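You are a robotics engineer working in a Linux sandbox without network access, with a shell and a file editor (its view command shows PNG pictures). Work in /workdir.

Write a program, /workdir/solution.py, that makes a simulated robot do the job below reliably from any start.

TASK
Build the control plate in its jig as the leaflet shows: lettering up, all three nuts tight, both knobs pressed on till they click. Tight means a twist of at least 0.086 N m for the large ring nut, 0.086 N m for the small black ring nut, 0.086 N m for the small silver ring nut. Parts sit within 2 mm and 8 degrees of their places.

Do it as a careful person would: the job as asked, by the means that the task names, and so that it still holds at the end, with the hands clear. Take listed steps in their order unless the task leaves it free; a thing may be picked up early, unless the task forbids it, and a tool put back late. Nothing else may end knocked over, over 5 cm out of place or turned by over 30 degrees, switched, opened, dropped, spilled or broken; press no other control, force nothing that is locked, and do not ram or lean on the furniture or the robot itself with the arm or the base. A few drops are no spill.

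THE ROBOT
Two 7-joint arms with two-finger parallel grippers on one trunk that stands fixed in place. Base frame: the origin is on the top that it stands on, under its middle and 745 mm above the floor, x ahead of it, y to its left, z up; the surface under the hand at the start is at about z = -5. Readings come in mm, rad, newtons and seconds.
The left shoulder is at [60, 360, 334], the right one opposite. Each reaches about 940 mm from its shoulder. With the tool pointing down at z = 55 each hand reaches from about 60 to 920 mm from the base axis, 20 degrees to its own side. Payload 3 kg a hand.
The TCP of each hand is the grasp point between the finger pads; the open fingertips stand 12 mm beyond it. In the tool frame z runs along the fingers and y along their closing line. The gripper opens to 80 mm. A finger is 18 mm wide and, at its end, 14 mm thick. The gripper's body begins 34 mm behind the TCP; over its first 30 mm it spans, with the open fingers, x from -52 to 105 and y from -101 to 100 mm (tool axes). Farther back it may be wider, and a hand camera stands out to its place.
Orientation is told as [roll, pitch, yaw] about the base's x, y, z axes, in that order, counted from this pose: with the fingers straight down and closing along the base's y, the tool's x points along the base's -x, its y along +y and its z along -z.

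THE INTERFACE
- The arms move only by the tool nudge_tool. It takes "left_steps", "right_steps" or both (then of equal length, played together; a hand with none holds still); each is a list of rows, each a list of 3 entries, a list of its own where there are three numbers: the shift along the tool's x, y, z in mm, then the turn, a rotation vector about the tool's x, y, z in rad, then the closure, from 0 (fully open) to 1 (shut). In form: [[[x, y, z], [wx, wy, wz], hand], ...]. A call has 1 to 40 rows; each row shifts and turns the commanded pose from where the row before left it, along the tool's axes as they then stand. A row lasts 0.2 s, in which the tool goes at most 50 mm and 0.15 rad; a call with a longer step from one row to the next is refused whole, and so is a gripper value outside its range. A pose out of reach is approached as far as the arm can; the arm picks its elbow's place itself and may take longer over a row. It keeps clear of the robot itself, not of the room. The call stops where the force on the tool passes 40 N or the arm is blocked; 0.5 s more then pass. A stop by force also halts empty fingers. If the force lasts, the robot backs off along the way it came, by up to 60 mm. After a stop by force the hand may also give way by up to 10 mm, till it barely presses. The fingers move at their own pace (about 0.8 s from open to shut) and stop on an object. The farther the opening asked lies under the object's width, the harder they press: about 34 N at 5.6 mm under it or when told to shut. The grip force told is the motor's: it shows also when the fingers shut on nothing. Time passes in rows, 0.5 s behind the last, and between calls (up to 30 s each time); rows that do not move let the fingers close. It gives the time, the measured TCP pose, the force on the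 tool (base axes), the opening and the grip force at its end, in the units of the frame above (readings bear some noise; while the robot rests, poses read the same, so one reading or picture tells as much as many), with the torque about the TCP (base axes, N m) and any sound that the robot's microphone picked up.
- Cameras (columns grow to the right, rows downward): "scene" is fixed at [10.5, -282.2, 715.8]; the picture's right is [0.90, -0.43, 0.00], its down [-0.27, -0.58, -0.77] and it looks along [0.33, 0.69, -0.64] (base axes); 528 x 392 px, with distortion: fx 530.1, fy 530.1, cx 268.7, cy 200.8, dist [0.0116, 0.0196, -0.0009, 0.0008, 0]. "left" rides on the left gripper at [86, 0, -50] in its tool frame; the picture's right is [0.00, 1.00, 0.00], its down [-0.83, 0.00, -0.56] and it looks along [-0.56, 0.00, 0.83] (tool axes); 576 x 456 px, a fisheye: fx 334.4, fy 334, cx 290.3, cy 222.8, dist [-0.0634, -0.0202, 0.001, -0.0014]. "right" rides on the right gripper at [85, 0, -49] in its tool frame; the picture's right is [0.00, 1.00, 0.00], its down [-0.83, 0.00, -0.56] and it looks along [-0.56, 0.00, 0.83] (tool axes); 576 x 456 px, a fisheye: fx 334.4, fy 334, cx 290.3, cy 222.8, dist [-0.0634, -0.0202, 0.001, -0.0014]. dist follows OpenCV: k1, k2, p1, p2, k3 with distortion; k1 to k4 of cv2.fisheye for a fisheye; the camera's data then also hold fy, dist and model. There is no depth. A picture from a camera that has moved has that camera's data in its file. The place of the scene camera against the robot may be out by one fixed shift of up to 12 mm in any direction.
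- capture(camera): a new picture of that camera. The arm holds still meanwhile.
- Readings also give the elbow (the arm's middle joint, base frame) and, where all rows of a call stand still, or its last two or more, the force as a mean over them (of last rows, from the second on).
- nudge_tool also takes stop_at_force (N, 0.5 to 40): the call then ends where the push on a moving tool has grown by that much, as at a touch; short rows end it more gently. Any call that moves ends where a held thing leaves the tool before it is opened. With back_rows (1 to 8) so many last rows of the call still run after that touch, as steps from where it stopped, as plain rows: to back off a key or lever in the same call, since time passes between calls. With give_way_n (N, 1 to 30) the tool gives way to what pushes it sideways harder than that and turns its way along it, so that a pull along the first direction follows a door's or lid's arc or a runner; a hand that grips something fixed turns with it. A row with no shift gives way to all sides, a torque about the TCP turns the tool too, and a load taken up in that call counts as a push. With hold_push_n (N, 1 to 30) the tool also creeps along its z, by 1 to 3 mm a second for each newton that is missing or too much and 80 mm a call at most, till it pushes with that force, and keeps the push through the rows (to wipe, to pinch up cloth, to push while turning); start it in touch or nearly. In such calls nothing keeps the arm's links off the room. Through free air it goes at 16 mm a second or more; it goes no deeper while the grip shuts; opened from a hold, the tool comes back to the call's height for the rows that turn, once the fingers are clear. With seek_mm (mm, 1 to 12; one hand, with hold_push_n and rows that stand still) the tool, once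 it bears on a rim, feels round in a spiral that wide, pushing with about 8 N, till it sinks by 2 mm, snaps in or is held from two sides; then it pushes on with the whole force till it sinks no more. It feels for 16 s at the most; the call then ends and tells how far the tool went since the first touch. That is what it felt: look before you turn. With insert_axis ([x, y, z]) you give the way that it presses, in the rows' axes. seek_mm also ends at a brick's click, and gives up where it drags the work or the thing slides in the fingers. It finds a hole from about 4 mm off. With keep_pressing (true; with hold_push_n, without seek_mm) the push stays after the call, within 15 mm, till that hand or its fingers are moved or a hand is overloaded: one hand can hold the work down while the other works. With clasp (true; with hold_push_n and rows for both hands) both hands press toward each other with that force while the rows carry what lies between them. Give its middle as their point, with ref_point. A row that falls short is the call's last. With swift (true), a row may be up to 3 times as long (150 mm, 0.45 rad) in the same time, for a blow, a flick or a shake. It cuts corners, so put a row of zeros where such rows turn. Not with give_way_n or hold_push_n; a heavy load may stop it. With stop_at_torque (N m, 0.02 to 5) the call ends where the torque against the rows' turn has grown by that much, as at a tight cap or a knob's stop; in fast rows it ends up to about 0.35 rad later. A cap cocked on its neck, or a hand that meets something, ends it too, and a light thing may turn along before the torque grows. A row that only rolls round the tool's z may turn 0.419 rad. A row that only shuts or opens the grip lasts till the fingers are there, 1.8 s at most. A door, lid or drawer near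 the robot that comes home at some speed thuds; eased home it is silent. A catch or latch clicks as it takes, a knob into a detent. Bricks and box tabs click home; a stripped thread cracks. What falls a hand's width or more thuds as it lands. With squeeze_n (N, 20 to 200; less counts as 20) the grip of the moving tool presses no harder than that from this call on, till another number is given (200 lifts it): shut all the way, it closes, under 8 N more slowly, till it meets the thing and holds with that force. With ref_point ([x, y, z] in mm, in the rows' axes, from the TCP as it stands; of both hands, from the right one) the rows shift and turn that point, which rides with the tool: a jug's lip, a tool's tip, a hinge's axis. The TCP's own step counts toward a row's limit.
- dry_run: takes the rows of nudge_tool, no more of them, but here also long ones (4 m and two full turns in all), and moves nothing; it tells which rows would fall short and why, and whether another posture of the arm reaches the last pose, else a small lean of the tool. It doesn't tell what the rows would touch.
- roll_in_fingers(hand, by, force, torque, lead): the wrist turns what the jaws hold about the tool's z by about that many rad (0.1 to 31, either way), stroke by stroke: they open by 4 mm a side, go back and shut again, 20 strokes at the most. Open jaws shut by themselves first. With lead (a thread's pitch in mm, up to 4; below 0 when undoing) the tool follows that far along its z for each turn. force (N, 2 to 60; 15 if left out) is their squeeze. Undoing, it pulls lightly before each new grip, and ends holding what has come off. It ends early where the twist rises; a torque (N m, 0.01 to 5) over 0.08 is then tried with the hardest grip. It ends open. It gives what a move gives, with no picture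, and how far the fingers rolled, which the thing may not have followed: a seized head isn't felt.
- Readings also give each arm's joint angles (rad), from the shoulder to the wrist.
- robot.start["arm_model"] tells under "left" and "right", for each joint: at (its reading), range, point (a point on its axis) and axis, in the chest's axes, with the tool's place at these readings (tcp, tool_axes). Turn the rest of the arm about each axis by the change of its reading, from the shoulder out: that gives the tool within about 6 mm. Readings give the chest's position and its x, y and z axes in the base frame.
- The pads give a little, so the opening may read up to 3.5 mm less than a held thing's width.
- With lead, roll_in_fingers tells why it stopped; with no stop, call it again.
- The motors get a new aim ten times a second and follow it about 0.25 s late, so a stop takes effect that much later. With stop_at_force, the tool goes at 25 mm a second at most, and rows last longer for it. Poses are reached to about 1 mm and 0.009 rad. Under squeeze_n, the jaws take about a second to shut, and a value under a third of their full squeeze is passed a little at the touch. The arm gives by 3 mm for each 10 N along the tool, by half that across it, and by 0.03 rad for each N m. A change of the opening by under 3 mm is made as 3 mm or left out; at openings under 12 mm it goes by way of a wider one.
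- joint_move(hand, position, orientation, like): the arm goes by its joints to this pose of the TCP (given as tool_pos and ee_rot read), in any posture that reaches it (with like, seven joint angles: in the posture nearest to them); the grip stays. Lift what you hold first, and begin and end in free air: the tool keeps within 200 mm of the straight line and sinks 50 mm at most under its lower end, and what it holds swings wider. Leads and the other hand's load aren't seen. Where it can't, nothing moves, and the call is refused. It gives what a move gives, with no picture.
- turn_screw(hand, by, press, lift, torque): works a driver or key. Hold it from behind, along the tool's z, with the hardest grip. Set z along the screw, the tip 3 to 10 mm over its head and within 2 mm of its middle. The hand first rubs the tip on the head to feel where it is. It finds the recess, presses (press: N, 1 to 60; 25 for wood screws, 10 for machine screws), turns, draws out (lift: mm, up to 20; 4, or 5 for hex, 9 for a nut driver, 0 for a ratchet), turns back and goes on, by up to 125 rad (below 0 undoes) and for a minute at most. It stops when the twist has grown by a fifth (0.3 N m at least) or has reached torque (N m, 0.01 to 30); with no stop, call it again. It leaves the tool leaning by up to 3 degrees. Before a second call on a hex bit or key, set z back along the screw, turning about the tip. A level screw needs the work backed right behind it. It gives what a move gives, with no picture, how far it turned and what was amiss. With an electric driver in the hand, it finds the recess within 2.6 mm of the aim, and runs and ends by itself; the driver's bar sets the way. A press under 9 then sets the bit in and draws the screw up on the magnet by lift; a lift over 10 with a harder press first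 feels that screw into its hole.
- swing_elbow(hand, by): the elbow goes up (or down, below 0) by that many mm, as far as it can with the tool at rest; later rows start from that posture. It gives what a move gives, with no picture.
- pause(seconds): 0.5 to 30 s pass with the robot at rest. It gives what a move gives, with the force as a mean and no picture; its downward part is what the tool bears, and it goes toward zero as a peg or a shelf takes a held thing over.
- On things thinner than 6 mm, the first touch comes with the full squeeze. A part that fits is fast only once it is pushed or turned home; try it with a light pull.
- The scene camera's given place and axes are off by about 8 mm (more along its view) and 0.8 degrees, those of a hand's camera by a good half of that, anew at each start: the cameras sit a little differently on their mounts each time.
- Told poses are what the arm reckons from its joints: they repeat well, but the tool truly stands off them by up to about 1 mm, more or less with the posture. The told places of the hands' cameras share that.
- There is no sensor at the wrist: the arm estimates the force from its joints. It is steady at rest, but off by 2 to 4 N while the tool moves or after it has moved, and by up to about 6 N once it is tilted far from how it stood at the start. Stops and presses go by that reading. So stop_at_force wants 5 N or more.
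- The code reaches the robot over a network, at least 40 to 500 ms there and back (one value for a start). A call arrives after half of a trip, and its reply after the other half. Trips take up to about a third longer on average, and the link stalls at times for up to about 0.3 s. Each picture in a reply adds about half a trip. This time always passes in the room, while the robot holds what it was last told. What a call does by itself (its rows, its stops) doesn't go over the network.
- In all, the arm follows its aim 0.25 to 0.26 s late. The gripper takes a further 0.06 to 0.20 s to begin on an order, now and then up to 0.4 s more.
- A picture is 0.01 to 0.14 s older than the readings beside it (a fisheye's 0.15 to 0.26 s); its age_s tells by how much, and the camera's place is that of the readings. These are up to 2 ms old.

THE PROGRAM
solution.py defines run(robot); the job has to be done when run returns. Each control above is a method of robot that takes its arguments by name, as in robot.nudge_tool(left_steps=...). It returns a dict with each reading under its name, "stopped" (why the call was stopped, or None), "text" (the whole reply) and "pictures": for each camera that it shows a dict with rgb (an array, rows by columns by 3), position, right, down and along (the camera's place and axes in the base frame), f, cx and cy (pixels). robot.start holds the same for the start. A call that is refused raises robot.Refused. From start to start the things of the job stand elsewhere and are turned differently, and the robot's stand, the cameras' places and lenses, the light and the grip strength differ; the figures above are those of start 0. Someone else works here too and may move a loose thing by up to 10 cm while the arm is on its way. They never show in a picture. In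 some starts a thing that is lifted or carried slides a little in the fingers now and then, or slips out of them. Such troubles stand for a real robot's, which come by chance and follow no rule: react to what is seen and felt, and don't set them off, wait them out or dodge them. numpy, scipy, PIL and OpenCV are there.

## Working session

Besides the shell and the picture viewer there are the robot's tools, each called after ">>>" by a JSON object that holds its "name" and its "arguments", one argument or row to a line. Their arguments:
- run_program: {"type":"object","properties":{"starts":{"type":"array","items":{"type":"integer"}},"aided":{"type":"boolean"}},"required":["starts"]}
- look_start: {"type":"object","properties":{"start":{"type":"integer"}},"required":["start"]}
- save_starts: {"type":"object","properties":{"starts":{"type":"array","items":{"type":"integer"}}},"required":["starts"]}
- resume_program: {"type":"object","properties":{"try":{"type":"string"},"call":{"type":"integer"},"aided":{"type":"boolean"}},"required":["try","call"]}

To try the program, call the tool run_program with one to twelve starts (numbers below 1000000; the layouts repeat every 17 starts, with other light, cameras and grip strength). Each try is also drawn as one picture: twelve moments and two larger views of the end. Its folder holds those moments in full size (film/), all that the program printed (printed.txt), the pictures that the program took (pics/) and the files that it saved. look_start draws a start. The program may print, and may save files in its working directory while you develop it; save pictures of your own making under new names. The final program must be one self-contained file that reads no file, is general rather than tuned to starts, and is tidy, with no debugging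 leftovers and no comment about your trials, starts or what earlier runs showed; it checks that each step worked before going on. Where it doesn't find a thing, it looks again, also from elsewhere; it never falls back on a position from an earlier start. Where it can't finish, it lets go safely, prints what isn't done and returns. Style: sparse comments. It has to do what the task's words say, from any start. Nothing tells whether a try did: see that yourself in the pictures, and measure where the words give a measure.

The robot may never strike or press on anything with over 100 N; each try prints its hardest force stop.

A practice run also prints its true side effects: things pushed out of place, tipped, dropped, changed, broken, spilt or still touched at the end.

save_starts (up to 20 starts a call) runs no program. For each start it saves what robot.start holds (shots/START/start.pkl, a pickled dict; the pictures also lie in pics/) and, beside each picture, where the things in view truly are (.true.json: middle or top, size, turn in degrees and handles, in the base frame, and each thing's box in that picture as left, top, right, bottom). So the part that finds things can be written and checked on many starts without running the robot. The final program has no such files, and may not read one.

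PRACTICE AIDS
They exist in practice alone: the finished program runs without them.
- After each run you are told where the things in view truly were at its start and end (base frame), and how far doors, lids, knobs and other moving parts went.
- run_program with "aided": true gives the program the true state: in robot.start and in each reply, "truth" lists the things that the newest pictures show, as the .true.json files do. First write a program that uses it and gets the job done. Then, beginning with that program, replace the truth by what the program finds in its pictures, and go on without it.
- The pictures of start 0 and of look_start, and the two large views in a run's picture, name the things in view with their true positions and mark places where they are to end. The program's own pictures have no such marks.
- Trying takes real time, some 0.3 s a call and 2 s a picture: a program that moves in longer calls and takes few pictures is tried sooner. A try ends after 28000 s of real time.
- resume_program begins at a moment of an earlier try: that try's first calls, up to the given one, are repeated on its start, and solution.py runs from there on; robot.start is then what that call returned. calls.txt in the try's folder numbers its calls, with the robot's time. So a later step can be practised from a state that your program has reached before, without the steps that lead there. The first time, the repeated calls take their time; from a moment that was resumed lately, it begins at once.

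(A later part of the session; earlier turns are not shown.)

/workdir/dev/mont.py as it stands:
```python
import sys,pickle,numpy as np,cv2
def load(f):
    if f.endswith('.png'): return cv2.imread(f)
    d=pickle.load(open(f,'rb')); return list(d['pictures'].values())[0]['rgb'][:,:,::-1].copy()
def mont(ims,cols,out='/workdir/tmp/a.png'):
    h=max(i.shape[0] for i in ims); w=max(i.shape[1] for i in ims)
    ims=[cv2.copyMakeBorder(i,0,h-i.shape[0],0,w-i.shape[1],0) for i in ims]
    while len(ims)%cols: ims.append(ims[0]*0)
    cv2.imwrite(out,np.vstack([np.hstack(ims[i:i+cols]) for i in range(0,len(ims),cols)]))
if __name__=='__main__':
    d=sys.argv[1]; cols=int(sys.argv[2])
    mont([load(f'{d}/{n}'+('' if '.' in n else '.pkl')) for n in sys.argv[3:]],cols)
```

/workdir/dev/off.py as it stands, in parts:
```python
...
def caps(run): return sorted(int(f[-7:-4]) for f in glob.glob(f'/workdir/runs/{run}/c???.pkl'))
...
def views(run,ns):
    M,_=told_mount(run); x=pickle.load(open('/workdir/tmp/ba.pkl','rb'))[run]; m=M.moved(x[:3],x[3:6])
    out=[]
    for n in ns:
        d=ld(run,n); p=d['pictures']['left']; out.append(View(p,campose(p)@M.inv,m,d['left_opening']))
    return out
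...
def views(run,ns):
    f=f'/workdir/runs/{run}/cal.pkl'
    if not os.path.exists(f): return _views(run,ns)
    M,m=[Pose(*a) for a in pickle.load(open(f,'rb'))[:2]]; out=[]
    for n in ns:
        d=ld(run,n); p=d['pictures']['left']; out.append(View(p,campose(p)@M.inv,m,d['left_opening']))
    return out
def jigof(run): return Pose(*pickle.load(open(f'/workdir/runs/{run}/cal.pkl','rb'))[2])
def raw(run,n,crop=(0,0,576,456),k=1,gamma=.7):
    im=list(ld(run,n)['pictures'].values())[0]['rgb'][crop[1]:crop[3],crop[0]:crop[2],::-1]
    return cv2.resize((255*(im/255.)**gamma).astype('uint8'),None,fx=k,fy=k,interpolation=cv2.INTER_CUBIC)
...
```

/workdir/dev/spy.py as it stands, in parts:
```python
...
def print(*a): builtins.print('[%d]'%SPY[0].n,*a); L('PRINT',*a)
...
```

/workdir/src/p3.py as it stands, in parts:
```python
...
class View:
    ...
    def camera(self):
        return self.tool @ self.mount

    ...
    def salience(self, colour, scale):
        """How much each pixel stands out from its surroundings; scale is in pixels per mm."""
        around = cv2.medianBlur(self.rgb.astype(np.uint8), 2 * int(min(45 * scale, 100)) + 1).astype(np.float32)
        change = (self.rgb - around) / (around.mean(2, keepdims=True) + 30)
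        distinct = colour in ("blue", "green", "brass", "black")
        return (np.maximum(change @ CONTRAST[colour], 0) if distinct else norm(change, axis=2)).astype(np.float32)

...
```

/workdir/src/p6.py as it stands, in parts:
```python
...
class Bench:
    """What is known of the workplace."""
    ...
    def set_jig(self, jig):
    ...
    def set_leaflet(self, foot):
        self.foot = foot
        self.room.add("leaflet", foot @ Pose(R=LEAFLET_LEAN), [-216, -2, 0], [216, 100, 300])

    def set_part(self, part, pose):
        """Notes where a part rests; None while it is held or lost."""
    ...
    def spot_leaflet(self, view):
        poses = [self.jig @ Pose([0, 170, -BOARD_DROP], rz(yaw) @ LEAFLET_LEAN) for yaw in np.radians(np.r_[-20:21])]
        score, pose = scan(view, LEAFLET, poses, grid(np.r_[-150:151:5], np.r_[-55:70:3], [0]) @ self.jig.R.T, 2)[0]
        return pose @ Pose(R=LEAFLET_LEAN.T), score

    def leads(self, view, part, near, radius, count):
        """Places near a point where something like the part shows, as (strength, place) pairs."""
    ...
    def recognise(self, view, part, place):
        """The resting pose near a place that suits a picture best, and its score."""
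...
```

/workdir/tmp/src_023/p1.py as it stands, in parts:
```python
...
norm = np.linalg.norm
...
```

```bash
cd /workdir && cat src/p7.py; cat dev/spy.py; cat dev/off.py; cat d.sh r.sh lg.sh
```

```text
# ---------------------------------------------------------------- the job

OVERVIEWS = [Pose([400, 330, 340], downward(0, 0.6)), Pose([330, 170, 340], downward(0, 0.4)),
             Pose([330, 380, 340], downward(-0.8, 0.2))]
TWISTS, THREAD = (0.12, 0.105, 0.095), 0.75


def aimed(target, yaw, lean, distance):
    """The tool pose at which the camera sees a point from that far, clear of the fingers."""
    R = downward(yaw, lean)
    return Pose(target - R @ (distance * np.array([-0.43, 0, 0.903]) + [86, 0, -50]), R)


class Job(Bench):
    def __init__(self, robot):
        super().__init__()
        self.robot, self.arm = robot, Arm(robot, self.room)
        self.eye = Eye(robot, self.arm)

    def look_at(self, target, distance, lean, opening=60, unlike=None):
        """A picture of a point from a handy side; with unlike, from another side than that view."""
        options = []
        for yaw, other, extra in product(ANY_WAY[::2], (-0.15, 0.1, 0.35, 0.6, 0.85), (0, 35, 90)):
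            pose = aimed(target, yaw, other, distance + extra)
            if self.room.clear(hand_points(opening), [pose], 13) and pose.p[2] > self.jig.p[2] + 62:
                alike = 0 if unlike is None else 8 * max(0, pose.R[:, 1] @ unlike.tool.R[:, 1])
                options.append((self.room.effort(pose) + 6 * abs(other - lean) + extra / 10 + alike, pose))
        for cost, pose in sorted(options, key=first)[:6]:
            with suppress(OutOfReach):
                self.arm.visit(pose, opening=opening)
                return self.eye.look()
        raise OutOfReach("there is no view of %s" % target.round())

    def park_right_arm(self):
        start = told_pose(self.robot.start, "right")
        high, aside = Pose([*start.p[:2], 420], start.R), Pose([480, -380, 420], start.R)
        self.robot.nudge_tool(right_steps=rows_between(start, high, 0, 40) + rows_between(high, aside, 0, 40))

    def survey(self):
        """Finds the jig and the leaflet, and learns how the camera sits on the hand."""
        self.park_right_arm()
        leftmost = (ball_centres(self.arm.q[None])[0, :, 1] + RADII).max()
        self.room.add("wall", Pose(), [-900, max(525, leftmost + 18), -100], [900, 2000, 1500])
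        for pose in OVERVIEWS:
            self.arm.visit(pose)
            wide = self.eye.look()
            jig, score = self.spot_jig(wide)
            if score > 0.6:
                break
        else:
            raise Trouble("the jig is not in sight")
        self.set_jig(jig.raised(10))
        self.set_leaflet(jig @ Pose([0, 110, -BOARD_DROP]))
        views = [self.look_at(jig([0, 0, JIG_TOP]), 175, 0.6, 40)]
        views.append(self.look_at(jig([0, 0, JIG_TOP]), 160, 0.35, 14, views[0]))
        self.eye.find_pads(views + [wide])
        jig = self.spot_jig(wide)[0]
        jigs = [fit(view, JIG, jig, LEVEL, (), (12, 8, 5, 3))[0] for view in views]
        if min(self.eye.calibrate(views + [wide], jigs)) < 0.5:
            raise Trouble("the hand camera's place on its mount could not be measured")
        self.set_jig(fit(views[1], JIG, jigs[1], LEVEL)[0])
        self.set_leaflet(self.spot_leaflet(wide)[0])
        for part in self.parts:
            self.set_part(part, part.home and self.jig @ part.home)
        for part in self.parts:
            if part.pose is None:
                self.search(part, wide)

    def wide_views(self, near):
        if near is not None:
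            with suppress(OutOfReach):
                view = self.look_at(near, 230, 0.35, 80)
                yield view
                yield self.look_at(near, 230, 0.1, 80, view)
        for pose in OVERVIEWS:
            with suppress(OutOfReach):
                self.arm.visit(pose, opening=80)
                yield self.eye.look()

    def search(self, part, *views):
        """Looks for a part from afar, then from close by wherever it may be."""
        near, radius = (self.jig.p, 600) if part.last_seen is None else (part.last_seen, 120)
        tried = []
        for view in chain(views, self.wide_views(part.last_seen)):
            guesses = []
            for strength, place in self.leads(view, part, near, radius, 3 if part.kind in ("pot", "plate") else 10):
                pose, score = self.recognise(view, part, place)
                guesses.append((score + 0.4 * strength, pose(part.shape.middle)))
            for _, middle in sorted(guesses, key=first, reverse=True)[:2]:
                before = [close for point, close in tried if norm(point - middle) < 15]
                if len(before) < 2:
                    with suppress(OutOfReach):
                        close = self.look_at(middle, 120 + part.shape.radius, -0.15, 60, *before)
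                        tried.append((middle, close))
                        if self.identify(close, part, middle):
                            return
            radius *= 1.5
        raise Lost("the %s is nowhere to be seen" % part.name)

    def identify(self, view, part, near):
        places = [place for _, place in self.leads(view, part, near, 15, 1)] + [self.on_ground(near)]
        pose = max((self.recognise(view, part, place) for place in places), key=second)[0]
        fits = [self.refine(view, part, pose)]
        if part.home and norm((self.jig(part.home.p) - near)[:2]) < 20:
            pose, score = self.refine(view, part, self.jig @ part.home)
            fits.append((pose, score + 0.05))
        if norm((self.jig(part.seat.p) - near)[:2]) < 35 and self.seated(view, part, fits[0][1] - 0.1):
            return True
        return self.accept(view, part, *max(fits, key=second), 0.52)

    def accept(self, view, part, pose, score, enough=0.4):
        """Notes a fit as the part's pose if the picture bears it out, else notes the part as lost."""
        good = score > enough and shows_colour(view, part.shape, pose, part.colour)
        self.set_part(part, pose if good else None)
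        return good

    def seated(self, view, part, rival=0.0):
        pose, score, proud = self.over_seat(view, part)
        good = self.accept(view, part, pose, score * (score > rival and proud < part.slack))
        part.proud = proud if good else None
        return good

    def arrival(self, part, transfer, tool):
        """The hand's poses at the end of a transfer."""
        last = self.jig @ transfer.goal @ tool
        return [last.raised(transfer.height)] + (Planner(self.room, self.jig, part).turns(last) if transfer.final else [last])

    def pick(self, part, transfer):
        """Takes a part; returns the hand's pose in its frame."""
        arm, planned, grip = self.arm, part.pose, transfer.grip
        self.set_part(part, None)
        arrival = self.arrival(part, transfer, grip.tool)
        loaded = np.vstack([hand_points(grip.width), grip.tool.inv(part.shape.hull)])
        way = arm.low_way(planned.raised(LIFT) @ grip.tool, arrival, loaded, 0)
        self.set_part(part, planned)
        arm.visit(planned @ grip.clear, planned @ grip.tool, *(way and way + arrival), opening=grip.width + GAP)
        view = self.eye.look()
        pose, score = self.refine(view, part, planned)
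        if not self.accept(view, part, pose, score) or norm(pose.R - planned.R) > 0.4 or norm(pose.p - planned.p) > 7:
            raise Trouble("the %s is not where it was" % part.name)
        arm.line(pose @ grip.clear)
        grasp = pose @ grip.tool
        if not arm.reaches(grasp):
            raise OutOfReach("the %s is out of reach that way" % part.name)
        self.set_part(part, None)
        spare = self.room.distance(grasp(grid([-9, 9], [-10, 10], [12]))).min()
        if spare < 1.6:
            touched = arm.feel(grasp @ Pose([0, 0, 3.5]))
            if touched and arm.pose.p[2] < grasp.p[2] + 2:
                arm.nudge(rows_between(arm.aim, arm.aim.raised(0.3), arm.closure, 1))
        else:
            arm.feel(grasp)
        if norm(arm.pose.p - grasp.p) > 4:
            arm.line(pose @ grip.clear)
            raise OutOfReach("the fingers met something beside the %s" % part.name)
        arm.jaws(0, 25)
        arm.load = grip.tool.inv(part.shape.hull)
        if abs(arm.opening - grip.width + 0.5) > 3:
            self.let_go(grip.width + GAP)
            arm.line(pose @ grip.clear)
            raise Trouble("the grip on the %s is not as planned" % part.name)
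        tool = pose.inv @ arm.pose
        tool = tool @ Pose([0, tool.inv(grip.tool.p)[1], 0])
        arm.line(arm.aim.raised(LIFT))
        return tool

    def let_go(self, opening):
        self.arm.jaws(min(opening, 80))
        self.arm.load = NOTHING

    def in_hand(self, view, part, tool):
        """Measures the hand's pose in the frame of the part that it holds."""
        twirl = 0 if part.round else 0.01
        fits = [fit(view, part.shape, view.tool @ tool.inv, [.5, .5, .3, .002, .002, twirl])]
        pad = view.tool @ Pose([0, 0, 6])
        starts = [pad @ Pose(R=ry(a)) @ pad.inv @ view.tool @ tool.inv for a in np.arange(-0.6, 0.61, 0.1)]
        shifts = grid(np.r_[-7:7.1:0.7], [0], np.r_[-4:8.1:0.7]) @ view.tool.R.T
        for _, start in scan(view, part.shape, starts, shifts, 2)[:3]:
            pose, score = fit(view, part.shape, start, [2, .5, 2, .003, .1, .003], axes=view.tool.R)
            fits.append((pose, score - 0.07))
        pose, score = max(fits, key=second)
        if score < 0.4:
            raise Trouble("the %s does not sit in the fingers as it should" % part.name)
        return pose.inv @ view.tool

    def put(self, part, transfer, tool):
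        """Sets the held part down, looking anew before each try."""
        arm, goal, height = self.arm, transfer.goal, transfer.height
        arm.bring(*self.arrival(part, transfer, tool))
        slack = part.slack if transfer.final else 4.0
        for attempt in range(4):
            view = self.eye.look()
            if abs(arm.opening - transfer.grip.width + 0.5) > 3:
                raise Trouble("the %s has slipped" % part.name)
            tool = self.in_hand(view, part, tool)
            jig = self.refit_jig(view, (part.shape, view.tool @ tool.inv)) if transfer.final else self.jig
            target = jig @ goal @ tool
            arm.line(target.raised(height - 2), 0.3)
            if not arm.reaches(target):
                raise OutOfReach("the place of the %s is out of reach that way" % part.name)
            arm.feel(target.raised(-3), 6)
            if attempt and arm.pose.p[2] - target.p[2] > slack:
                arm.nudge(arm.still(3), hold_push_n=8, seek_mm=2, insert_axis=(-arm.pose.R[2]).tolist())
            if arm.pose.p[2] - target.p[2] < slack:
                return tool
            arm.line(target.raised(height))
        raise Trouble("the %s does not go into its place" % part.name)

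    def carry(self, part):
        """One transfer of a part."""
        arm, transfer = self.arm, self.plan(part)
        if transfer is None:
            raise Lost("the hand cannot get at the %s" % part.name)
        doubtful = part.pose @ transfer.grip.tool
        try:
            tool = self.pick(part, transfer)
            doubtful, arm.sounds = self.jig @ transfer.goal @ transfer.grip.tool, ""
            tool = self.put(part, transfer, tool)
        except OutOfReach:
            part.barred.append(doubtful)
            raise
        pose, arm.load = arm.pose @ tool.inv, NOTHING
        part.last_seen = pose(part.shape.middle)
        if transfer.final and part.kind == "nut":
            self.catch_thread(part, tool.inv.p)
        arm.jaws(transfer.grip.width + GAP)
        arm.line(arm.aim @ transfer.grip.tool.inv @ transfer.grip.clear)
        view = self.eye.look()
        if not (self.seated(view, part) if transfer.final else self.accept(view, part, *self.refine(view, part, pose))):
            raise Trouble("the %s did not stay where it was put" % part.name)

    def catch_thread(self, nut, centre):
        """Turns the held nut as far as the wrist goes, under a light push."""
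        count = int(Planner(self.room, self.jig, nut).stroke(self.arm.aim)[0] / 0.2)
        self.arm.nudge([[[0, 0, 0], [0, 0, 0.2], 1.0]] * max(count, 1), hold_push_n=4, ref_point=[*centre[:2], 0])

    def hover(self, part, height, opening):
        """Holds the hand upright over a seated part and measures it; returns the hand's pose at that height on it."""
        arm, planner = self.arm, Planner(self.room, self.jig, part)
        poses = [Pose(part.pose.p + [0, 0, height], downward(yaw)) for yaw in ANY_WAY]
        pose = min(poses, key=lambda p: planner.effort(p) + planner.effort(p.raised(22)) + 0.3 * norm(p.R - arm.aim.R)
                   + (2 * planner.stroke(p)[1] if part.kind == "nut" else 0))
        try:
            arm.shift(pose.raised(22), *planner.turns(pose), opening=opening)
        except OutOfReach:
            part.barred.append(pose)
            raise
        if not self.seated(self.eye.look(), part):
            raise Trouble("the %s is not on its place" % part.name)
        return Pose(part.pose.p + [0, 0, height], pose.R)

    def roll(self, angle, twist):
        reply = self.arm.note(self.robot.roll_in_fingers(hand="left", by=angle, force=15, torque=twist, lead=THREAD))
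        self.arm.closure = float(1 - self.arm.opening / 80)
        return reply["fingers rolled"], "twist" in (reply["stopped"] or "")

    def tighten(self, nut):
        """Rolls a nut down its thread, centring the hand anew now and then, till it withstands the twist twice."""
        arm, width, idle = self.arm, nut.holds[0].width, 0.0
        for _ in range(16):
            pose = self.hover(nut, 13, width + GAP)
            angle = float(np.clip(2 * PI * nut.proud / THREAD + 4, 8, 16))
            pose = pose.raised(max(0, angle / (2 * PI) * THREAD - nut.proud))
            arm.line(pose.raised(20), 0.5)
            if arm.feel(pose) and arm.pose.p[2] > pose.p[2] + 2:
                raise Trouble("the fingers met something beside the %s" % nut.name)
            if nut.proud > 4:
                arm.jaws(0, 25)
                self.catch_thread(nut, [0, 0])
            # Once the nut is down and no stop comes, the fingers slip: less twist is asked.
            twist = TWISTS[min(int(idle / 14), len(TWISTS) - 1)]
            rolled, tight = self.roll(angle, twist)
            tight = tight and self.roll(1.5, twist)[1]
            idle += rolled * (nut.proud < 1.5)
            arm.line(arm.aim.raised(20))
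            if tight and self.seated(self.eye.look(), nut) and nut.proud < 2:
                return
        raise Lost("the %s does not get tight" % nut.name)

    def press(self, knob):
        """Presses a knob with the shut fingertips, harder and harder, till it clicks."""
        arm = self.arm
        if "snap" not in arm.sounds:
            pose = self.hover(knob, knob.shape.high[2] + 12, 0)
            arm.line(pose.raised(10), 0.5)
            arm.feel(pose.raised(-4))
            for push in (20, 30):
                if "snap" not in arm.sounds:
                    arm.nudge(arm.still(8), hold_push_n=push)
            if "snap" not in arm.sounds:
                arm.nudge([[[0, 0, 0.3], [0, 0, 0], 1.0]] * 40, stop_at_force=33)
            arm.line(pose.raised(22), guard=40)
        if "snap" not in arm.sounds:
            raise Trouble("the %s did not click" % knob.name)

    def build(self, part):
        for _ in range(12):
            try:
                self.recover(part)
                if part.pose is None:
                    self.search(part)
                if part.proud is None:
                    self.carry(part)
                if part.proud is not None:
                    return {"nut": self.tighten, "knob": self.press}.get(part.kind, id)(part)
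            except Lost:
                raise
            except Trouble as why:
                print("Trying again: %s." % why)
        raise Trouble("the %s could not be fitted" % part.name)

    def recover(self, part):
        """Frees the hand after a mishap; what it still holds is set down by touch on a free place."""
        arm = self.arm
        if not len(arm.load):
            return
        arm.jaws(0, 25)
        if arm.opening > 2:
            places = [self.jig @ part.home] if part.kind == "plate" else [
                self.jig @ goal for _, goal in Planner(self.room, self.jig, part).spots(part.rest(ry(PI / 2)), False)[::12]]
            held = arm.aim(arm.load)
            foot = np.r_[(held.min(0) + held.max(0))[:2] / 2, min(held[:, 2].min(), arm.aim.p[2] - 12)]
            place = min(places, key=lambda pose: self.room.effort(arm.aim.moved(pose.p - foot)) + norm(pose.p - foot) / 50)
            arm.line(arm.aim.raised(15))
            arm.bring(Pose(arm.aim.p + place.p - foot, arm.aim.R))
            arm.feel(arm.aim.raised(-40))
        part.last_seen = self.on_ground(arm.pose.p)
        self.let_go(arm.opening + GAP)
        arm.line(arm.aim @ Pose([0, 0, -25]))


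def run(robot):
    job = Job(robot)
    left = list(job.parts)
    try:
        job.survey()
        while left:
            job.build(left[0])
            left.pop(0)
    except (Trouble, robot.Refused) as why:
        print("Stopped: %s. Not fitted: %s." % (why, ", ".join(part.name for part in left)))
    with suppress(Trouble, robot.Refused):
        job.arm.visit(OVERVIEWS[0])

import pickle, time
np.set_printoptions(precision=3,suppress=True,linewidth=200)
class Spy:
    def __init__(s,robot):
        s.r=robot; s.start=robot.start; s.Refused=robot.Refused; s.n=0; s.f=open('log.txt','w'); s.last=robot.start; s.meta={0:s.slim(robot.start)}; s.T={}
        s.tr(robot.start); s.t0=time.time()
    def slim(s,r): return {k:v for k,v in r.items() if k.startswith('left_') or k in('truth','time_s')}
    def tr(s,r):
        for t in r.get('truth') or []: s.T[t['name']]=t
    def log(s,*a): builtins.print(*a,file=s.f,flush=True)
    def __getattr__(s,name):
        def call(**k):
            d={a:(np.round(b,3).tolist() if a not in('hand','camera') and not isinstance(b,bool) else b) for a,b in k.items() if not a.endswith('steps') and a!='hand'}
            for a in k:
                if a.endswith('steps'): d[a[0]]=(len(k[a]),np.sum([r[0] for r in k[a]],0).round(1).tolist(),np.sum([r[1] for r in k[a]],0).round(3).tolist(),round(k[a][-1][2],2))
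            try: r=getattr(s.r,name)(**k)
            except s.r.Refused as e:
                s.log('   REFUSED',name,d,e,'from',s.last['left_joint angles']); raise
            s.n+=1; s.tr(r)
            if name=='dry_run':
                if 'short' in r['text']: s.log(s.n,'dry',d,r['text'])
            elif name=='capture':
                s.meta[s.n]=dict(s.slim(s.last),truth=r.get('truth')); s.log(s.n,'capture',d)
                pickle.dump(dict(s.meta[s.n],pictures=r['pictures']),open('c%03d.pkl'%s.n,'wb'))
            else:
                s.last=r
                extra=[l for l in r['text'].split('\n') if not l.startswith(('left_','right_','chest','time_s','left joints allow','right joints allow'))]
                s.log(s.n,name,d,'->t',r['time_s'],'p',r['left_tool_pos'],r['left_ee_rot'],'F',r['left_ft_force'],'T',r['left_ft_torque'][2],'w',r['left_opening'],r['left_finger_force'],'q',np.round(r['left_joint angles'],2).tolist(),*extra)
            return r
        return call
TN={'toggle switch':'toggle switch','blue pot':'blue volume pot','green pot':'green tone pot','plate':'brass control plate','large nut':'large ring nut','black nut':'small black ring nut','silver nut':'small silver ring nut','black knob':'black dome knob','cream knob':'cream dome knob'}
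def true_jig(T):
    j=T['alloy jig']; return Pose([*j['centre'][:2],j['foot_top_z'][0]],rz(np.radians(j['yaw'])))
def true_foot(T):
    l=T['control plate leaflet']; return Pose([*l['centre'][:2],l['foot_top_z'][0]],rz(np.radians(l['yaw'])))@Pose([0,-97,0])
def true_pose(T,part):
    t=T[TN[part.name]]; P=Pose([*t['centre'][:2],t['foot_top_z'][0]],rz(np.radians(t['yaw'])))
    return P@Pose([0,3.2,0]) if part.kind=='pot' else P

import builtins
def pd(A,B): d=A.inv@B; return np.r_[d.p,np.degrees(rotvec(d.R))].round(1).tolist()
def desc(P):
    R=P.R; lean=np.degrees(np.arctan2(R[2,0],-R[2,2])); yaw=np.degrees(np.arctan2(-R[0,1],R[1,1])); return '(%.0f %.0f %.0f y%.0f l%.0f)'%(*P.p,yaw,lean)
SPY=[None]; JOB=[None]; EV=[]
def L(*a): SPY[0].log('   ##',*a)
def print(*a): builtins.print('[%d]'%SPY[0].n,*a); L('PRINT',*a)
def pk(P): return None if P is None else (P.p,P.R)
def hook(cls,name,after):
    f=getattr(cls,name); static=isinstance(cls.__dict__.get(name),staticmethod)
    def g(*a,**k):
        r=f(*a,**k)
        try: after(r,*a)
        except Exception as e: L('HOOK FAILED',name,repr(e))
        return r
    setattr(cls,name,staticmethod(g) if static else g)
def tr(part):
    t=SPY[0].T.get(TN[part.name]); return '' if t is None else 'TRUE %s y%s t%s %s'%(t['centre'],t['yaw'],t['tilt'],t['foot_top_z'])
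def state(job):
    if job.jig is not None: pickle.dump(dict(cal=[pk(m) for m in (job.eye.told_mount,job.eye.mount,job.jig,job.foot)],parts=[pk(p.pose) for p in job.parts],proud=[p.proud for p in job.parts]),open('s%03d.pkl'%SPY[0].n,'wb'))
def _look(v,eye): v.n=SPY[0].n
hook(Eye,'look',_look)
def _cal(r,eye,views,jigs):
    L('cal',np.round(r,2),(eye.mount.p-eye.told_mount.p).round(1),rotvec(eye.mount.R@eye.told_mount.R.T)); pickle.dump([pk(m) for m in (eye.told_mount,eye.mount,fit(views[1],JIG,jigs[1],LEVEL)[0])],open('cal.pkl','wb'))
hook(Eye,'calibrate',_cal)
def _plan(t,job,part):
    state(job); L('PLAN',part.name,*([None] if t is None else ['cost %.1f w %.1f'%(t.cost,t.grip.width),t.grip.tool.p.round(),desc(part.pose@t.grip.tool),desc(job.jig@t.goal@t.grip.tool),t.final,t.goal.p.round()]))
hook(Bench,'plan',_plan)
_fit=fit; FITS=[]
def fit(view,shape,pose,spread,*a,**k):
    P,s=_fit(view,shape,pose,spread,*a,**k); FITS.append(round(s,2)); return P,s
def _bel(r,job,view,part,pose,score,*a):
    L('seen' if r else 'NOTSEEN',part.name,'c%d'%view.n,round(score,2),pose.p.round(1),'yaw %.1f tilt %.1f'%(np.degrees(pose.yaw),np.degrees(pose.tilt)),tr(part)); EV.append(('seen',view.n,part.name,pk(pose),score,r))
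hook(Job,'accept',_bel)
hook(Bench,'over_seat',lambda r,job,view,part: L('over_seat',part.name,'score %.2f proud %.1f'%r[1:]))
def _ih(r,job,view,part,tool): L('in hand',part.name,pd(tool,r),FITS[-4:],tr(part)); EV.append(('hand',view.n,part.name,pk(tool),pk(r)))
hook(Job,'in_hand',_ih)
LJ=[None]
hook(Bench,'refit_jig',lambda r,job,*a: (L('jig',pd(job.jig,r),FITS[-1]),LJ.__setitem__(0,r)))
hook(Job,'put',lambda r,job,part,t,tool: L('put',part.name,pd(LJ[0]@t.goal if t.final else job.jig@t.goal,job.arm.pose@r.inv)))
hook(Job,'build',lambda r,job,part: (L('BUILT',part.name,tr(part)),state(job)))
hook(Job,'__init__',lambda r,job,robot: JOB.__setitem__(0,job))
_run=run
def run(robot):
    SPY[0]=Spy(robot)
    try: _run(SPY[0])
    finally: pickle.dump(EV,open('ev.pkl','wb'))
    JOB[0].eye.look(); print('real %.0f s'%(time.time()-SPY[0].t0))
import pickle,glob,sys,re,os,time
sys.path.insert(0,'/workdir/dev')
from mont import mont
for f in sorted(glob.glob('/workdir/src/p*.py')): exec(compile(open(f).read(),f,'exec'))
np.set_printoptions(precision=3,suppress=True,linewidth=200)
def ld(run,n): return pickle.load(open(f'/workdir/runs/{run}/c{n:03d}.pkl','rb'))
def caps(run): return sorted(int(f[-7:-4]) for f in glob.glob(f'/workdir/runs/{run}/c???.pkl'))
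def campose(p): return Pose(p['position'],Rotation.from_matrix(np.array([p['right'],p['down'],p['along']]).T).as_matrix())
def told_mount(run):
    M=[told_pose(d,'left').inv@campose(d['pictures']['left']) for d in (ld(run,n) for n in caps(run)[:20]) if 'left' in d['pictures']]
    return Pose(np.mean([m.p for m in M],0),Rotation.from_matrix([m.R for m in M]).mean().as_matrix()),M
def draw(view,items,crop=None,k=3,gamma=.7):
    """items: list of point arrays in camera frame"""
    uvs=[view.pixels(p) for p in items]
    if crop is None:
        a=np.vstack(uvs); lo=np.maximum(a.min(0)-15,0).astype(int); hi=np.minimum(a.max(0)+15,[576,456]).astype(int)
    else: lo,hi=np.array(crop[:2]),np.array(crop[2:])
    im=view.rgb[lo[1]:hi[1],lo[0]:hi[0],::-1]; im=(255*np.clip(im/255.,0,1)**gamma).astype('uint8')
    if k>20: k=k/max(im.shape[:2])
    im=cv2.resize(im,None,fx=k,fy=k,interpolation=cv2.INTER_CUBIC)
    for uv,c in zip(uvs,[(255,0,255),(255,255,0),(0,0,255),(0,255,0)]*5):
        for u in (uv-lo+.5)*k-.5: cv2.circle(im,(int(round(u[0])),int(round(u[1]))),1,c,-1)
    return im
def views(run,ns):
    M,_=told_mount(run); x=pickle.load(open('/workdir/tmp/ba.pkl','rb'))[run]; m=M.moved(x[:3],x[3:6])
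    out=[]
    for n in ns:
        d=ld(run,n); p=d['pictures']['left']; out.append(View(p,campose(p)@M.inv,m,d['left_opening']))
    return out
def tpose(run,name,n=3):
    t={t['name']:t for t in ld(run,n)['truth']}[name]
    return Pose([*t['centre'][:2],t['foot_top_z'][0]],rz(np.radians(t['yaw'])))
def plane(view,pose,u,v,ur,vr,k=12,gamma=.55,o=(0,0,0)):
    U=np.arange(ur[0],ur[1],1/k); V=np.arange(vr[1],vr[0],-1/k)
    P=U[None,:,None]*np.array(u)+V[:,None,None]*np.array(v)+o
    im=view.sample(view.project(pose(P)))[:,:,::-1]; im=np.ascontiguousarray((255*np.clip(im/255,0,1)**gamma).astype('uint8'))
    for a in range(int(np.ceil(ur[0]/5))*5,ur[1],5):
        cv2.putText(im,str(a),(int((a-ur[0])*k),12),0,.4,(255,255,0))
        for b in range(int(np.ceil(vr[0]/5))*5,vr[1],5): cv2.drawMarker(im,(int((a-ur[0])*k),int((vr[1]-b)*k)),(255,0,255),0,5)
    for b in range(int(np.ceil(vr[0]/5))*5,vr[1],5): cv2.putText(im,str(b),(0,int((vr[1]-b)*k)),0,.4,(255,255,0))
    return im
_views=views
def views(run,ns):
    f=f'/workdir/runs/{run}/cal.pkl'
    if not os.path.exists(f): return _views(run,ns)
    M,m=[Pose(*a) for a in pickle.load(open(f,'rb'))[:2]]; out=[]
    for n in ns:
        d=ld(run,n); p=d['pictures']['left']; out.append(View(p,campose(p)@M.inv,m,d['left_opening']))
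    return out
def jigof(run): return Pose(*pickle.load(open(f'/workdir/runs/{run}/cal.pkl','rb'))[2])
def raw(run,n,crop=(0,0,576,456),k=1,gamma=.7):
    im=list(ld(run,n)['pictures'].values())[0]['rgb'][crop[1]:crop[3],crop[0]:crop[2],::-1]
    return cv2.resize((255*(im/255.)**gamma).astype('uint8'),None,fx=k,fy=k,interpolation=cv2.INTER_CUBIC)
def events(run): return pickle.load(open(f'/workdir/runs/{run}/ev.pkl','rb'))
PARTS={p.name:p for p in kit()}
def overlay(view,shape,pose,k=450,pad=15):
    seen=view.camera.inv@pose; pts=seen(visible(shape)(view,seen)[0])
    a=view.pixels(pts); lo=np.maximum(a.min(0)-pad,0).astype(int); hi=np.minimum(a.max(0)+pad,[576,456]).astype(int)
    return draw(view,[pts],crop=[*lo,*hi],k=k)
def bench(run,n):
    fs=sorted(glob.glob(f'/workdir/runs/{run}/s???.pkl')); f=[x for x in fs if int(x[-7:-4])<=n] or fs[:1]
    s=pickle.load(open(f[-1],'rb')); b=Bench(); b.set_jig(Pose(*s['cal'][2])); b.set_leaflet(Pose(*s['cal'][3]))
    for p,q in zip(b.parts,s['parts']): b.set_part(p,q and Pose(*q))
    return b
cd /workdir; cat src/p?.py dev/spy.py $1 > solution.py; python3 -m py_compile solution.py
# r.sh RUN N BUILT [PROUD] [extra.py]: builds a resuming solution.py with the state inlined
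cd /workdir; python3 - "$@" <<'P'
import sys,pickle,numpy as np
run,n,built=sys.argv[1],int(sys.argv[2]),int(sys.argv[3]); proud=sys.argv[4] if len(sys.argv)>4 else 'None'
blob=open('/workdir/runs/%s/s%03d.pkl'%(run,n),'rb').read()
s=open('dev/resume.py').read().replace("pickle.load(open('/workdir/runs/%s/s%03d.pkl'%(run,n),'rb'))","pickle.loads(%r)"%blob)
open('tmp/res.py','w').write(s+"resume(0,0,%d,%s)\n"%(built,proud)+(open(sys.argv[5]).read() if len(sys.argv)>5 else ''))
P
sh d.sh tmp/res.py
sed -E "s/'like': \[[^]]*\],? ?//; s/'orientation': \[[^]]*\]//; s/'position': //; s/nudge_tool/N/; s/joint_move/J/; s/'stop_at_force'/sf/; s/stopped in row ([0-9]+) \(left hand\): the force on the tool changed by as much as was asked.*/TOUCH \1/; s/, /,/g" /workdir/runs/$1/log.txt | grep -v "capture"
```

```bash
cd /workdir && ls runs | tail -12; sh lg.sh 026_start18 | cut -c1-260 | head -70; python3 - <<'E'
exec(open('/workdir/dev/off.py').read())
for r in ['026_start18','026_start21','026_start24','026_start25']: print(r,caps(r))
mont([raw(r,caps(r)[1]) for r in ['026_start18','026_start21','026_start24','026_start25']],2)
E
```

```text
025_start24
025_start25
025_start26
025_start30
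026_start17
026_start18
026_start21
026_start23
026_start24
026_start25
026_start26
026_start30
2 N {'r': (14,[77.6,-425.5,-108.6],[0.0,0.0,0.0],0)} ->t 4.4 p [434.7,531.5,307.3] [0.0,0.0,0.0] F [0.6,-0.3,1.2] T -0.05 w 80.0 0.1 q [-0.44,-0.38,0.01,2.54,0.01,0.98,-0.44]
3 J {[400.0,330.0,340.0],} ->t 6.2 p [399.9,329.3,340.1] [0.003,0.599,0.002] F [0.6,0.2,0.5] T -0.07 w 80.0 0.0 q [-0.24,-0.25,0.29,2.28,0.08,1.7,0.0]
5 N {'squeeze_n': 200,'l': (2,[0,0,0],[0,0,0],0.5)} ->t 13.2 p [399.9,330.0,339.9] [0.002,0.599,0.002] F [0.8,0.3,0.3] T -0.05 w 40.0 0.0 q [-0.24,-0.25,0.29,2.28,0.08,1.7,0.0]
6 J {[306.367,274.454,107.217],} ->t 15.6 p [305.9,274.7,107.3] [0.002,0.599,-1.047] F [1.5,-0.4,1.1] T -0.13 w 40.0 0.0 q [0.64,-0.05,-0.14,2.81,-0.39,0.94,-0.23]
8 N {sf: 15,'l': (1,[-1.8,0.1,2.3],[0.001,0.0,0.0],0.5)} ->t 16.4 p [306.3,274.8,104.2] [0.002,0.599,-1.044] F [0.7,-1.1,2.0] T -0.21 w 40.0 0.0 q [0.63,-0.04,-0.14,2.81,-0.39,0.93,-0.23]
10 N {'squeeze_n': 200,'l': (2,[0,0,0],[0,0,0],0.82)} ->t 18.4 p [306.3,274.7,104.2] [0.002,0.599,-1.044] F [0.7,-1.0,2.1] T -0.21 w 14.0 0.0 q [0.63,-0.04,-0.14,2.81,-0.39,0.93,-0.23]
11 J {[313.482,359.238,106.589],} ->t 21.1 p [313.7,359.3,107.0] [0.002,0.349,0.527] F [-0.3,-1.6,1.1] T 0.06 w 14.0 0.0 q [-0.46,-0.21,0.44,2.96,0.38,0.72,0.16]
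13 N {sf: 15,'l': (1,[-0.8,0.0,2.5],[0.0,0.0,0.001],0.82)} ->t 21.9 p [313.7,359.2,104.2] [0.002,0.349,0.525] F [0.9,-0.5,0.7] T 0.07 w 14.0 0.0 q [-0.46,-0.19,0.44,2.96,0.38,0.71,0.16]
   ## cal [0.92 0.98 0.98 0.98 0.97] [  3.2   1.2 -10. ] [-0.003  0.015 -0.004]
15 N {'squeeze_n': 200,'l': (2,[0,0,0],[0,0,0],0.25)} ->t 38.8 p [313.7,359.2,104.1] [0.002,0.349,0.525] F [0.9,-0.4,0.7] T 0.06 w 59.5 0.0 q [-0.46,-0.19,0.44,2.96,0.38,0.71,0.16]
16 J {[509.39,335.571,200.806],} ->t 40.8 p [509.6,336.1,200.8] [-0.305,-0.33,0.416] F [-0.4,2.0,0.9] T -0.19 w 59.5 0.2 q [-0.49,-0.16,0.66,2.72,1.03,0.2,-0.43]
17 J {[318.146,257.02,117.537],} ->t 44.8 p [317.5,257.2,117.6] [0.003,-0.148,-1.047] F [1.5,1.6,2.1] T -0.05 w 59.5 0.0 q [-1.08,0.44,1.64,2.76,2.18,-0.45,-2.77]
   ## NOTSEEN blue pot c18 0.25 [303.7 289.5  40.3] yaw 27.8 tilt 90.0 TRUE [136.0,514.0,21.0] y-28.0 t0 [-1.0,43.0]
19 J {[406.164,143.369,160.221],} ->t 55.6 p [406.5,143.2,160.7] [-0.15,-0.33,-1.074] F [1.9,2.0,0.5] T 0.03 w 59.5 0.1 q [-0.73,-0.37,1.31,2.7,1.22,0.69,-1.54]
20 J {[192.741,208.107,107.933],} ->t 57.6 p [192.6,208.3,107.9] [-0.002,0.595,-1.044] F [1.6,-1.2,0.5] T 0.0 w 59.5 0.1 q [-0.3,-0.63,1.46,2.9,0.62,1.12,-0.62]
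   ## NOTSEEN blue pot c21 0.32 [151.  271.4  -1.7] yaw -0.0 tilt 0.0 TRUE [136.0,514.0,21.0] y-28.0 t0 [-1.0,43.0]
22 N {'squeeze_n': 200,'l': (2,[0,0,0],[0,0,0],0.0)} ->t 66.4 p [192.7,208.1,107.8] [-0.003,0.595,-1.045] F [1.6,-1.0,0.5] T 0.01 w 79.5 0.1 q [-0.3,-0.63,1.46,2.9,0.62,1.12,-0.63]
23 J {[400.0,330.0,340.0],} ->t 68.9 p [400.0,330.2,339.8] [-0.002,0.599,-0.004] F [0.2,-0.9,-0.6] T -0.05 w 79.5 0.1 q [-0.42,-0.27,0.45,2.28,0.11,1.71,-0.04]
25 N {'squeeze_n': 200,'l': (2,[0,0,0],[0,0,0],0.25)} ->t 75.5 p [399.9,330.1,340.2] [-0.002,0.599,-0.002] F [0.2,-1.0,-0.4] T -0.07 w 59.5 0.0 q [-0.42,-0.27,0.45,2.28,0.11,1.71,-0.04]
26 J {[407.266,63.322,168.493],} ->t 78.6 p [407.0,63.0,168.6] [-0.335,-0.471,-1.136] F [1.0,3.0,2.6] T 0.01 w 59.5 0.1 q [-0.39,0.0,1.01,2.58,1.08,0.59,-1.52]
27 J {[315.129,271.309,108.338],} ->t 81.0 p [314.5,271.7,108.8] [0.0,-0.15,-1.044] F [1.4,0.5,0.3] T -0.08 w 59.5 0.0 q [-1.11,0.42,1.62,2.79,2.16,-0.41,-2.78]
   ## NOTSEEN blue pot c28 0.26 [281.6 291.   39.1] yaw -88.1 tilt 89.9 TRUE [136.0,514.0,21.0] y-28.0 t0 [-1.0,43.0]
29 J {[391.268,338.678,249.939],} ->t 92.1 p [391.2,338.7,249.9] [0.776,-0.374,-0.901] F [1.2,3.6,1.1] T -0.6 w 59.5 0.2 q [-0.46,-0.77,1.24,3.0,2.01,-0.03,-1.93]
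30 J {[237.479,315.895,111.232],} ->t 95.7 p [237.5,315.9,111.3] [-0.002,0.847,0.527] F [1.1,0.4,-0.1] T 0.11 w 59.5 0.1 q [-0.73,-0.08,0.69,2.9,0.43,1.15,0.1]
32 N {sf: 15,'l': (6,[-17.6,0.0,15.5],[-0.002,0.001,0.001],0.25)} ->t 97.5 p [237.3,316.1,87.8] [-0.002,0.846,0.524] F [0.1,-0.1,0.6] T 0.21 w 59.5 0.0 q [-0.74,0.04,0.67,2.89,0.38,1.03,0.14]
   ## NOTSEEN blue pot c33 0.23 [187.4 289.   11.1] yaw -69.8 tilt 90.0 TRUE [136.0,514.0,21.0] y-28.0 t0 [-1.0,43.0]
35 N {sf: 15,'l': (6,[17.5,-0.0,-15.5],[0.0,0.0,0.0],0.25)} ->t 106.7 p [237.5,315.7,111.1] [-0.002,0.845,0.524] F [0.1,1.6,-2.0] T 0.07 w 59.5 0.1 q [-0.72,-0.08,0.68,2.9,0.43,1.14,0.1]
36 N {'squeeze_n': 200,'l': (2,[0,0,0],[0,0,0],0.0)} ->t 107.9 p [237.7,315.7,111.0] [-0.005,0.85,0.517] F [0.3,0.4,-1.1] T -0.08 w 79.5 0.0 q [-0.72,-0.08,0.68,2.9,0.43,1.15,0.1]
37 J {[330.0,170.0,340.0],} ->t 110.0 p [329.4,169.9,340.5] [0.0,0.401,0.0] F [0.7,1.1,-0.2] T -0.06 w 79.5 0.1 q [0.08,-0.49,0.38,2.47,0.32,1.53,0.3]
39 N {'squeeze_n': 200,'l': (2,[0,0,0],[0,0,0],0.25)} ->t 116.9 p [330.0,170.5,339.6] [0.0,0.4,0.0] F [0.8,0.9,0.0] T 0.0 w 59.5 0.1 q [0.07,-0.49,0.38,2.47,0.32,1.52,0.3]
40 J {[318.786,-40.419,105.561],} ->t 119.2 p [318.9,-40.7,105.3] [0.0,-0.145,-2.096] F [1.5,1.8,1.1] T 0.08 w 59.5 0.0 q [-0.12,0.43,0.98,2.49,-0.56,0.42,-0.77]
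42 N {sf: 15,'l': (1,[0.4,-0.1,1.9],[-0.0,-0.002,-0.001],0.25)} ->t 120.1 p [318.6,-40.6,103.5] [0.0,-0.147,-2.095] F [-0.7,1.5,1.3] T 0.09 w 59.5 0.1 q [-0.11,0.44,0.97,2.49,-0.56,0.41,-0.76]
   ## NOTSEEN blue pot c43 0.37 [320.6 -11.4  11.4] yaw 0.8 tilt 90.0 TRUE [136.0,514.0,21.0] y-28.0 t0 [-1.0,43.0]
44 J {[257.293,-22.186,114.963],} ->t 130.4 p [257.6,-22.5,114.8] [0.073,-0.087,2.924] F [0.3,-0.6,0.0] T -0.08 w 59.5 0.2 q [-0.36,0.5,1.29,2.58,-0.75,0.56,-1.79]
45 J {[248.955,40.02,105.561],} ->t 132.2 p [248.8,40.0,105.2] [0.0,-0.15,2.093] F [0.4,-1.0,1.2] T -0.02 w 59.5 0.1 q [-0.54,0.57,1.42,2.65,-0.89,0.79,-2.52]
47 N {sf: 15,'l': (3,[1.7,-0.1,10.9],[-0.0,-0.0,-0.001],0.25)} ->t 133.5 p [248.8,39.8,94.9] [0.0,-0.15,2.096] F [0.5,1.3,1.7] T 0.03 w 59.5 0.1 q [-0.48,0.56,1.36,2.65,-0.9,0.76,-2.52]
   ## NOTSEEN blue pot c48 0.24 [257.8  -6.1   7.2] yaw 2.8 tilt 90.0 TRUE [136.0,514.0,21.0] y-28.0 t0 [-1.0,43.0]
50 N {sf: 15,'l': (3,[-1.6,0.0,-10.9],[0.0,0.0,0.0],0.25)} ->t 142.4 p [248.7,40.2,105.4] [0.0,-0.15,2.096] F [0.3,0.1,0.2] T -0.15 w 59.5 0.0 q [-0.54,0.56,1.42,2.66,-0.87,0.78,-2.53]
51 N {'squeeze_n': 200,'l': (2,[0,0,0],[0,0,0],0.0)} ->t 143.8 p [248.7,40.1,105.4] [0.0,-0.15,2.096] F [0.3,0.1,0.2] T -0.13 w 79.5 0.0 q [-0.54,0.56,1.42,2.66,-0.87,0.78,-2.53]
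52 J {[427.868,106.218,152.999],} ->t 146.6 p [428.4,106.5,153.6] [-0.291,0.131,2.95] F [1.7,-0.1,1.7] T -0.19 w 79.5 0.1 q [-0.46,0.12,1.12,2.52,-0.69,0.71,-2.1]
53 J {[330.0,380.0,340.0],} ->t 149.4 p [329.7,380.2,340.4] [0.004,0.199,-0.801] F [1.5,-0.1,0.5] T -0.02 w 79.5 0.0 q [0.14,-0.84,-0.1,2.74,-0.21,1.38,-0.67]
55 N {'squeeze_n': 200,'l': (2,[0,0,0],[0,0,0],0.25)} ->t 156.4 p [329.9,380.2,340.3] [0.002,0.201,-0.803] F [1.5,-0.1,0.2] T -0.01 w 59.5 0.0 q [0.14,-0.83,-0.1,2.74,-0.21,1.39,-0.67]
56 J {[266.745,51.848,105.561],} ->t 161.1 p [266.5,51.2,105.4] [0.0,-0.15,2.096] F [0.6,0.8,1.1] T 0.07 w 59.5 0.1 q [0.55,0.04,0.43,2.72,-0.05,0.54,-3.16]
58 N {sf: 15,'l': (3,[1.5,-0.2,10.9],[0.0,-0.0,0.001],0.25)} ->t 162.4 p [267.0,52.5,94.4] [0.0,-0.15,2.098] F [0.3,-1.1,2.2] T 0.09 w 59.5 0.0 q [0.54,0.07,0.42,2.72,-0.09,0.51,-3.14]
   ## NOTSEEN blue pot c59 0.27 [273.2  34.4  10.6] yaw -179.1 tilt 90.0 TRUE [136.0,514.0,21.0] y-28.0 t0 [-1.0,43.0]
61 N {sf: 15,'l': (3,[-1.7,-0.0,-11.0],[0.0,0.0,0.0],0.25)} ->t 171.5 p [266.7,52.7,105.4] [0.0,-0.148,2.098] F [0.3,-0.3,-0.4] T -0.3 w 59.5 0.1 q [0.54,0.04,0.43,2.72,-0.05,0.54,-3.17]
62 J {[252.7,445.414,105.561],} ->t 176.6 p [252.6,445.6,105.7] [0.0,-0.15,2.618] F [0.4,0.0,0.5] T -0.02 w 59.5 0.0 q [-2.15,-0.47,1.64,2.78,-2.42,-0.52,-1.71]
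   ## NOTSEEN blue pot c63 0.24 [295.1 424.1  21.3] yaw 23.8 tilt 90.0 TRUE [136.0,514.0,21.0] y-28.0 t0 [-1.0,43.0]
   ## PRINT Stopped: the blue pot is nowhere to be seen. Not fitted: toggle switch,blue pot,green pot,plate,large nut,black nut,silver nut,black knob,cream knob.
64 J {[419.894,598.911,291.43],} ->t 190.8 p [419.8,599.1,291.1] [0.436,0.593,-0.705] F [1.7,-0.2,0.8] T -0.07 w 59.5 0.1 q [-0.9,-0.38,0.5,2.64,-0.75,0.8,-0.72]
65 J {[400.0,330.0,340.0],} ->t 193.1 p [400.2,329.9,339.6] [0.003,0.594,0.0] F [1.3,0.3,-1.0] T 0.03 w 59.5 0.0 q [0.04,-0.24,0.02,2.28,0.04,1.7,0.06]
   ## PRINT real 382 s
026_start18 [1, 4, 9, 14, 18, 21, 24, 28, 33, 38, 43, 48, 54, 59, 63, 66]
026_start21 [1, 4, 9, 14, 18, 20, 24, 30, 36, 41, 47, 54, 60, 65, 72, 77]
026_start24 [1, 6, 12, 17, 22, 25, 29, 35, 41, 46, 52, 59, 64, 69, 76, 81]
026_start25 [1, 6, 12, 17, 20, 22, 25, 29, 31, 34, 39, 45, 51, 54, 57, 60]
```

View /workdir/tmp/a.png

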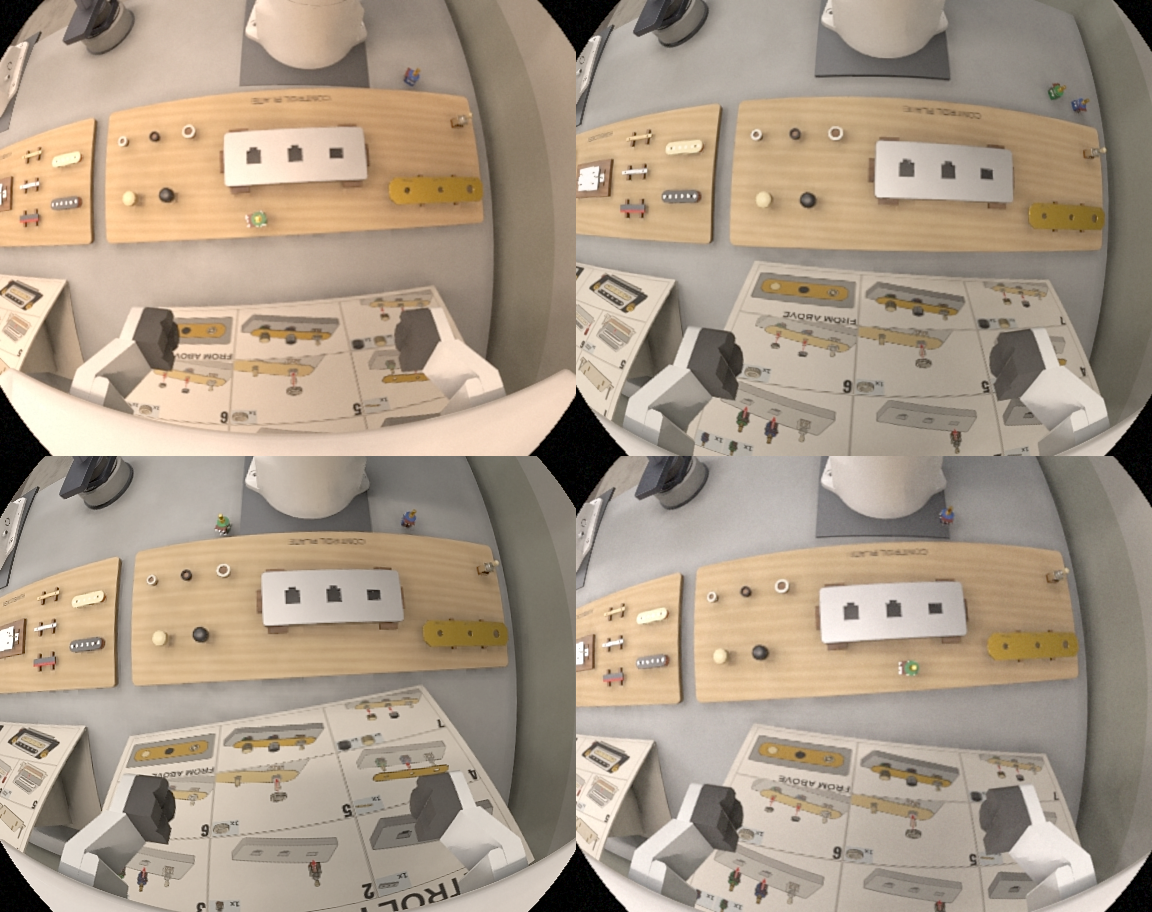

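```bash
cd /workdir && python3 - <<'E'
exec(open('/workdir/dev/off.py').read())
r='026_start18'
v=views(r,[4])[0]; b=Bench(); b.set_jig(jigof(r)); b.set_leaflet(b.spot_leaflet(v)[0])
for p in b.parts: b.set_part(p,p.home and b.jig@p.home)
p=b.parts[1]
print(b.jig.p,b.foot.p)
for s,pl in b.leads(v,p,b.jig.p,600,8): print(s,pl,b.recognise(v,p,pl)[1])
sc=v.focal[0]/norm(b.jig.p-v.camera.p)
S=v.salience('blue',sc); print(v.rgb[76,411],v.rgb[76,430],S[76,411],S.max())
G=v.salience('green',sc)
f=lambda S: cv2.cvtColor(np.clip(S*800,0,255).astype('uint8'),cv2.COLOR_GRAY2BGR)
mont([f(S),f(G)],2)
E
```

```text
[270.667 340.296  12.351] [458.495 330.828  -1.649]
1.0 [301.006 263.879  31.351] 0.4240889058189598
0.9306660582691867 [152.38  377.712  -1.649] 0.34914957775623423
0.8458142517435231 [151.667 283.524  -1.649] 0.4160787676826967
0.7780209647976245 [138.752 513.161  -1.649] 0.790926297295589
0.7350298692078048 [317.354  44.45   -1.649] 0.43432458639242616
0.7316836087006318 [257.448  41.081  -1.649] 0.4524506921014346
0.7166566407032214 [242.662 410.834  31.351] 0.3817807099785884
0.7049408467370527 [323.281 -25.327  -1.649] 0.5880093204372059
[ 61.  66. 101.] [138. 116. 100.] 0.5137078 0.54514676
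```

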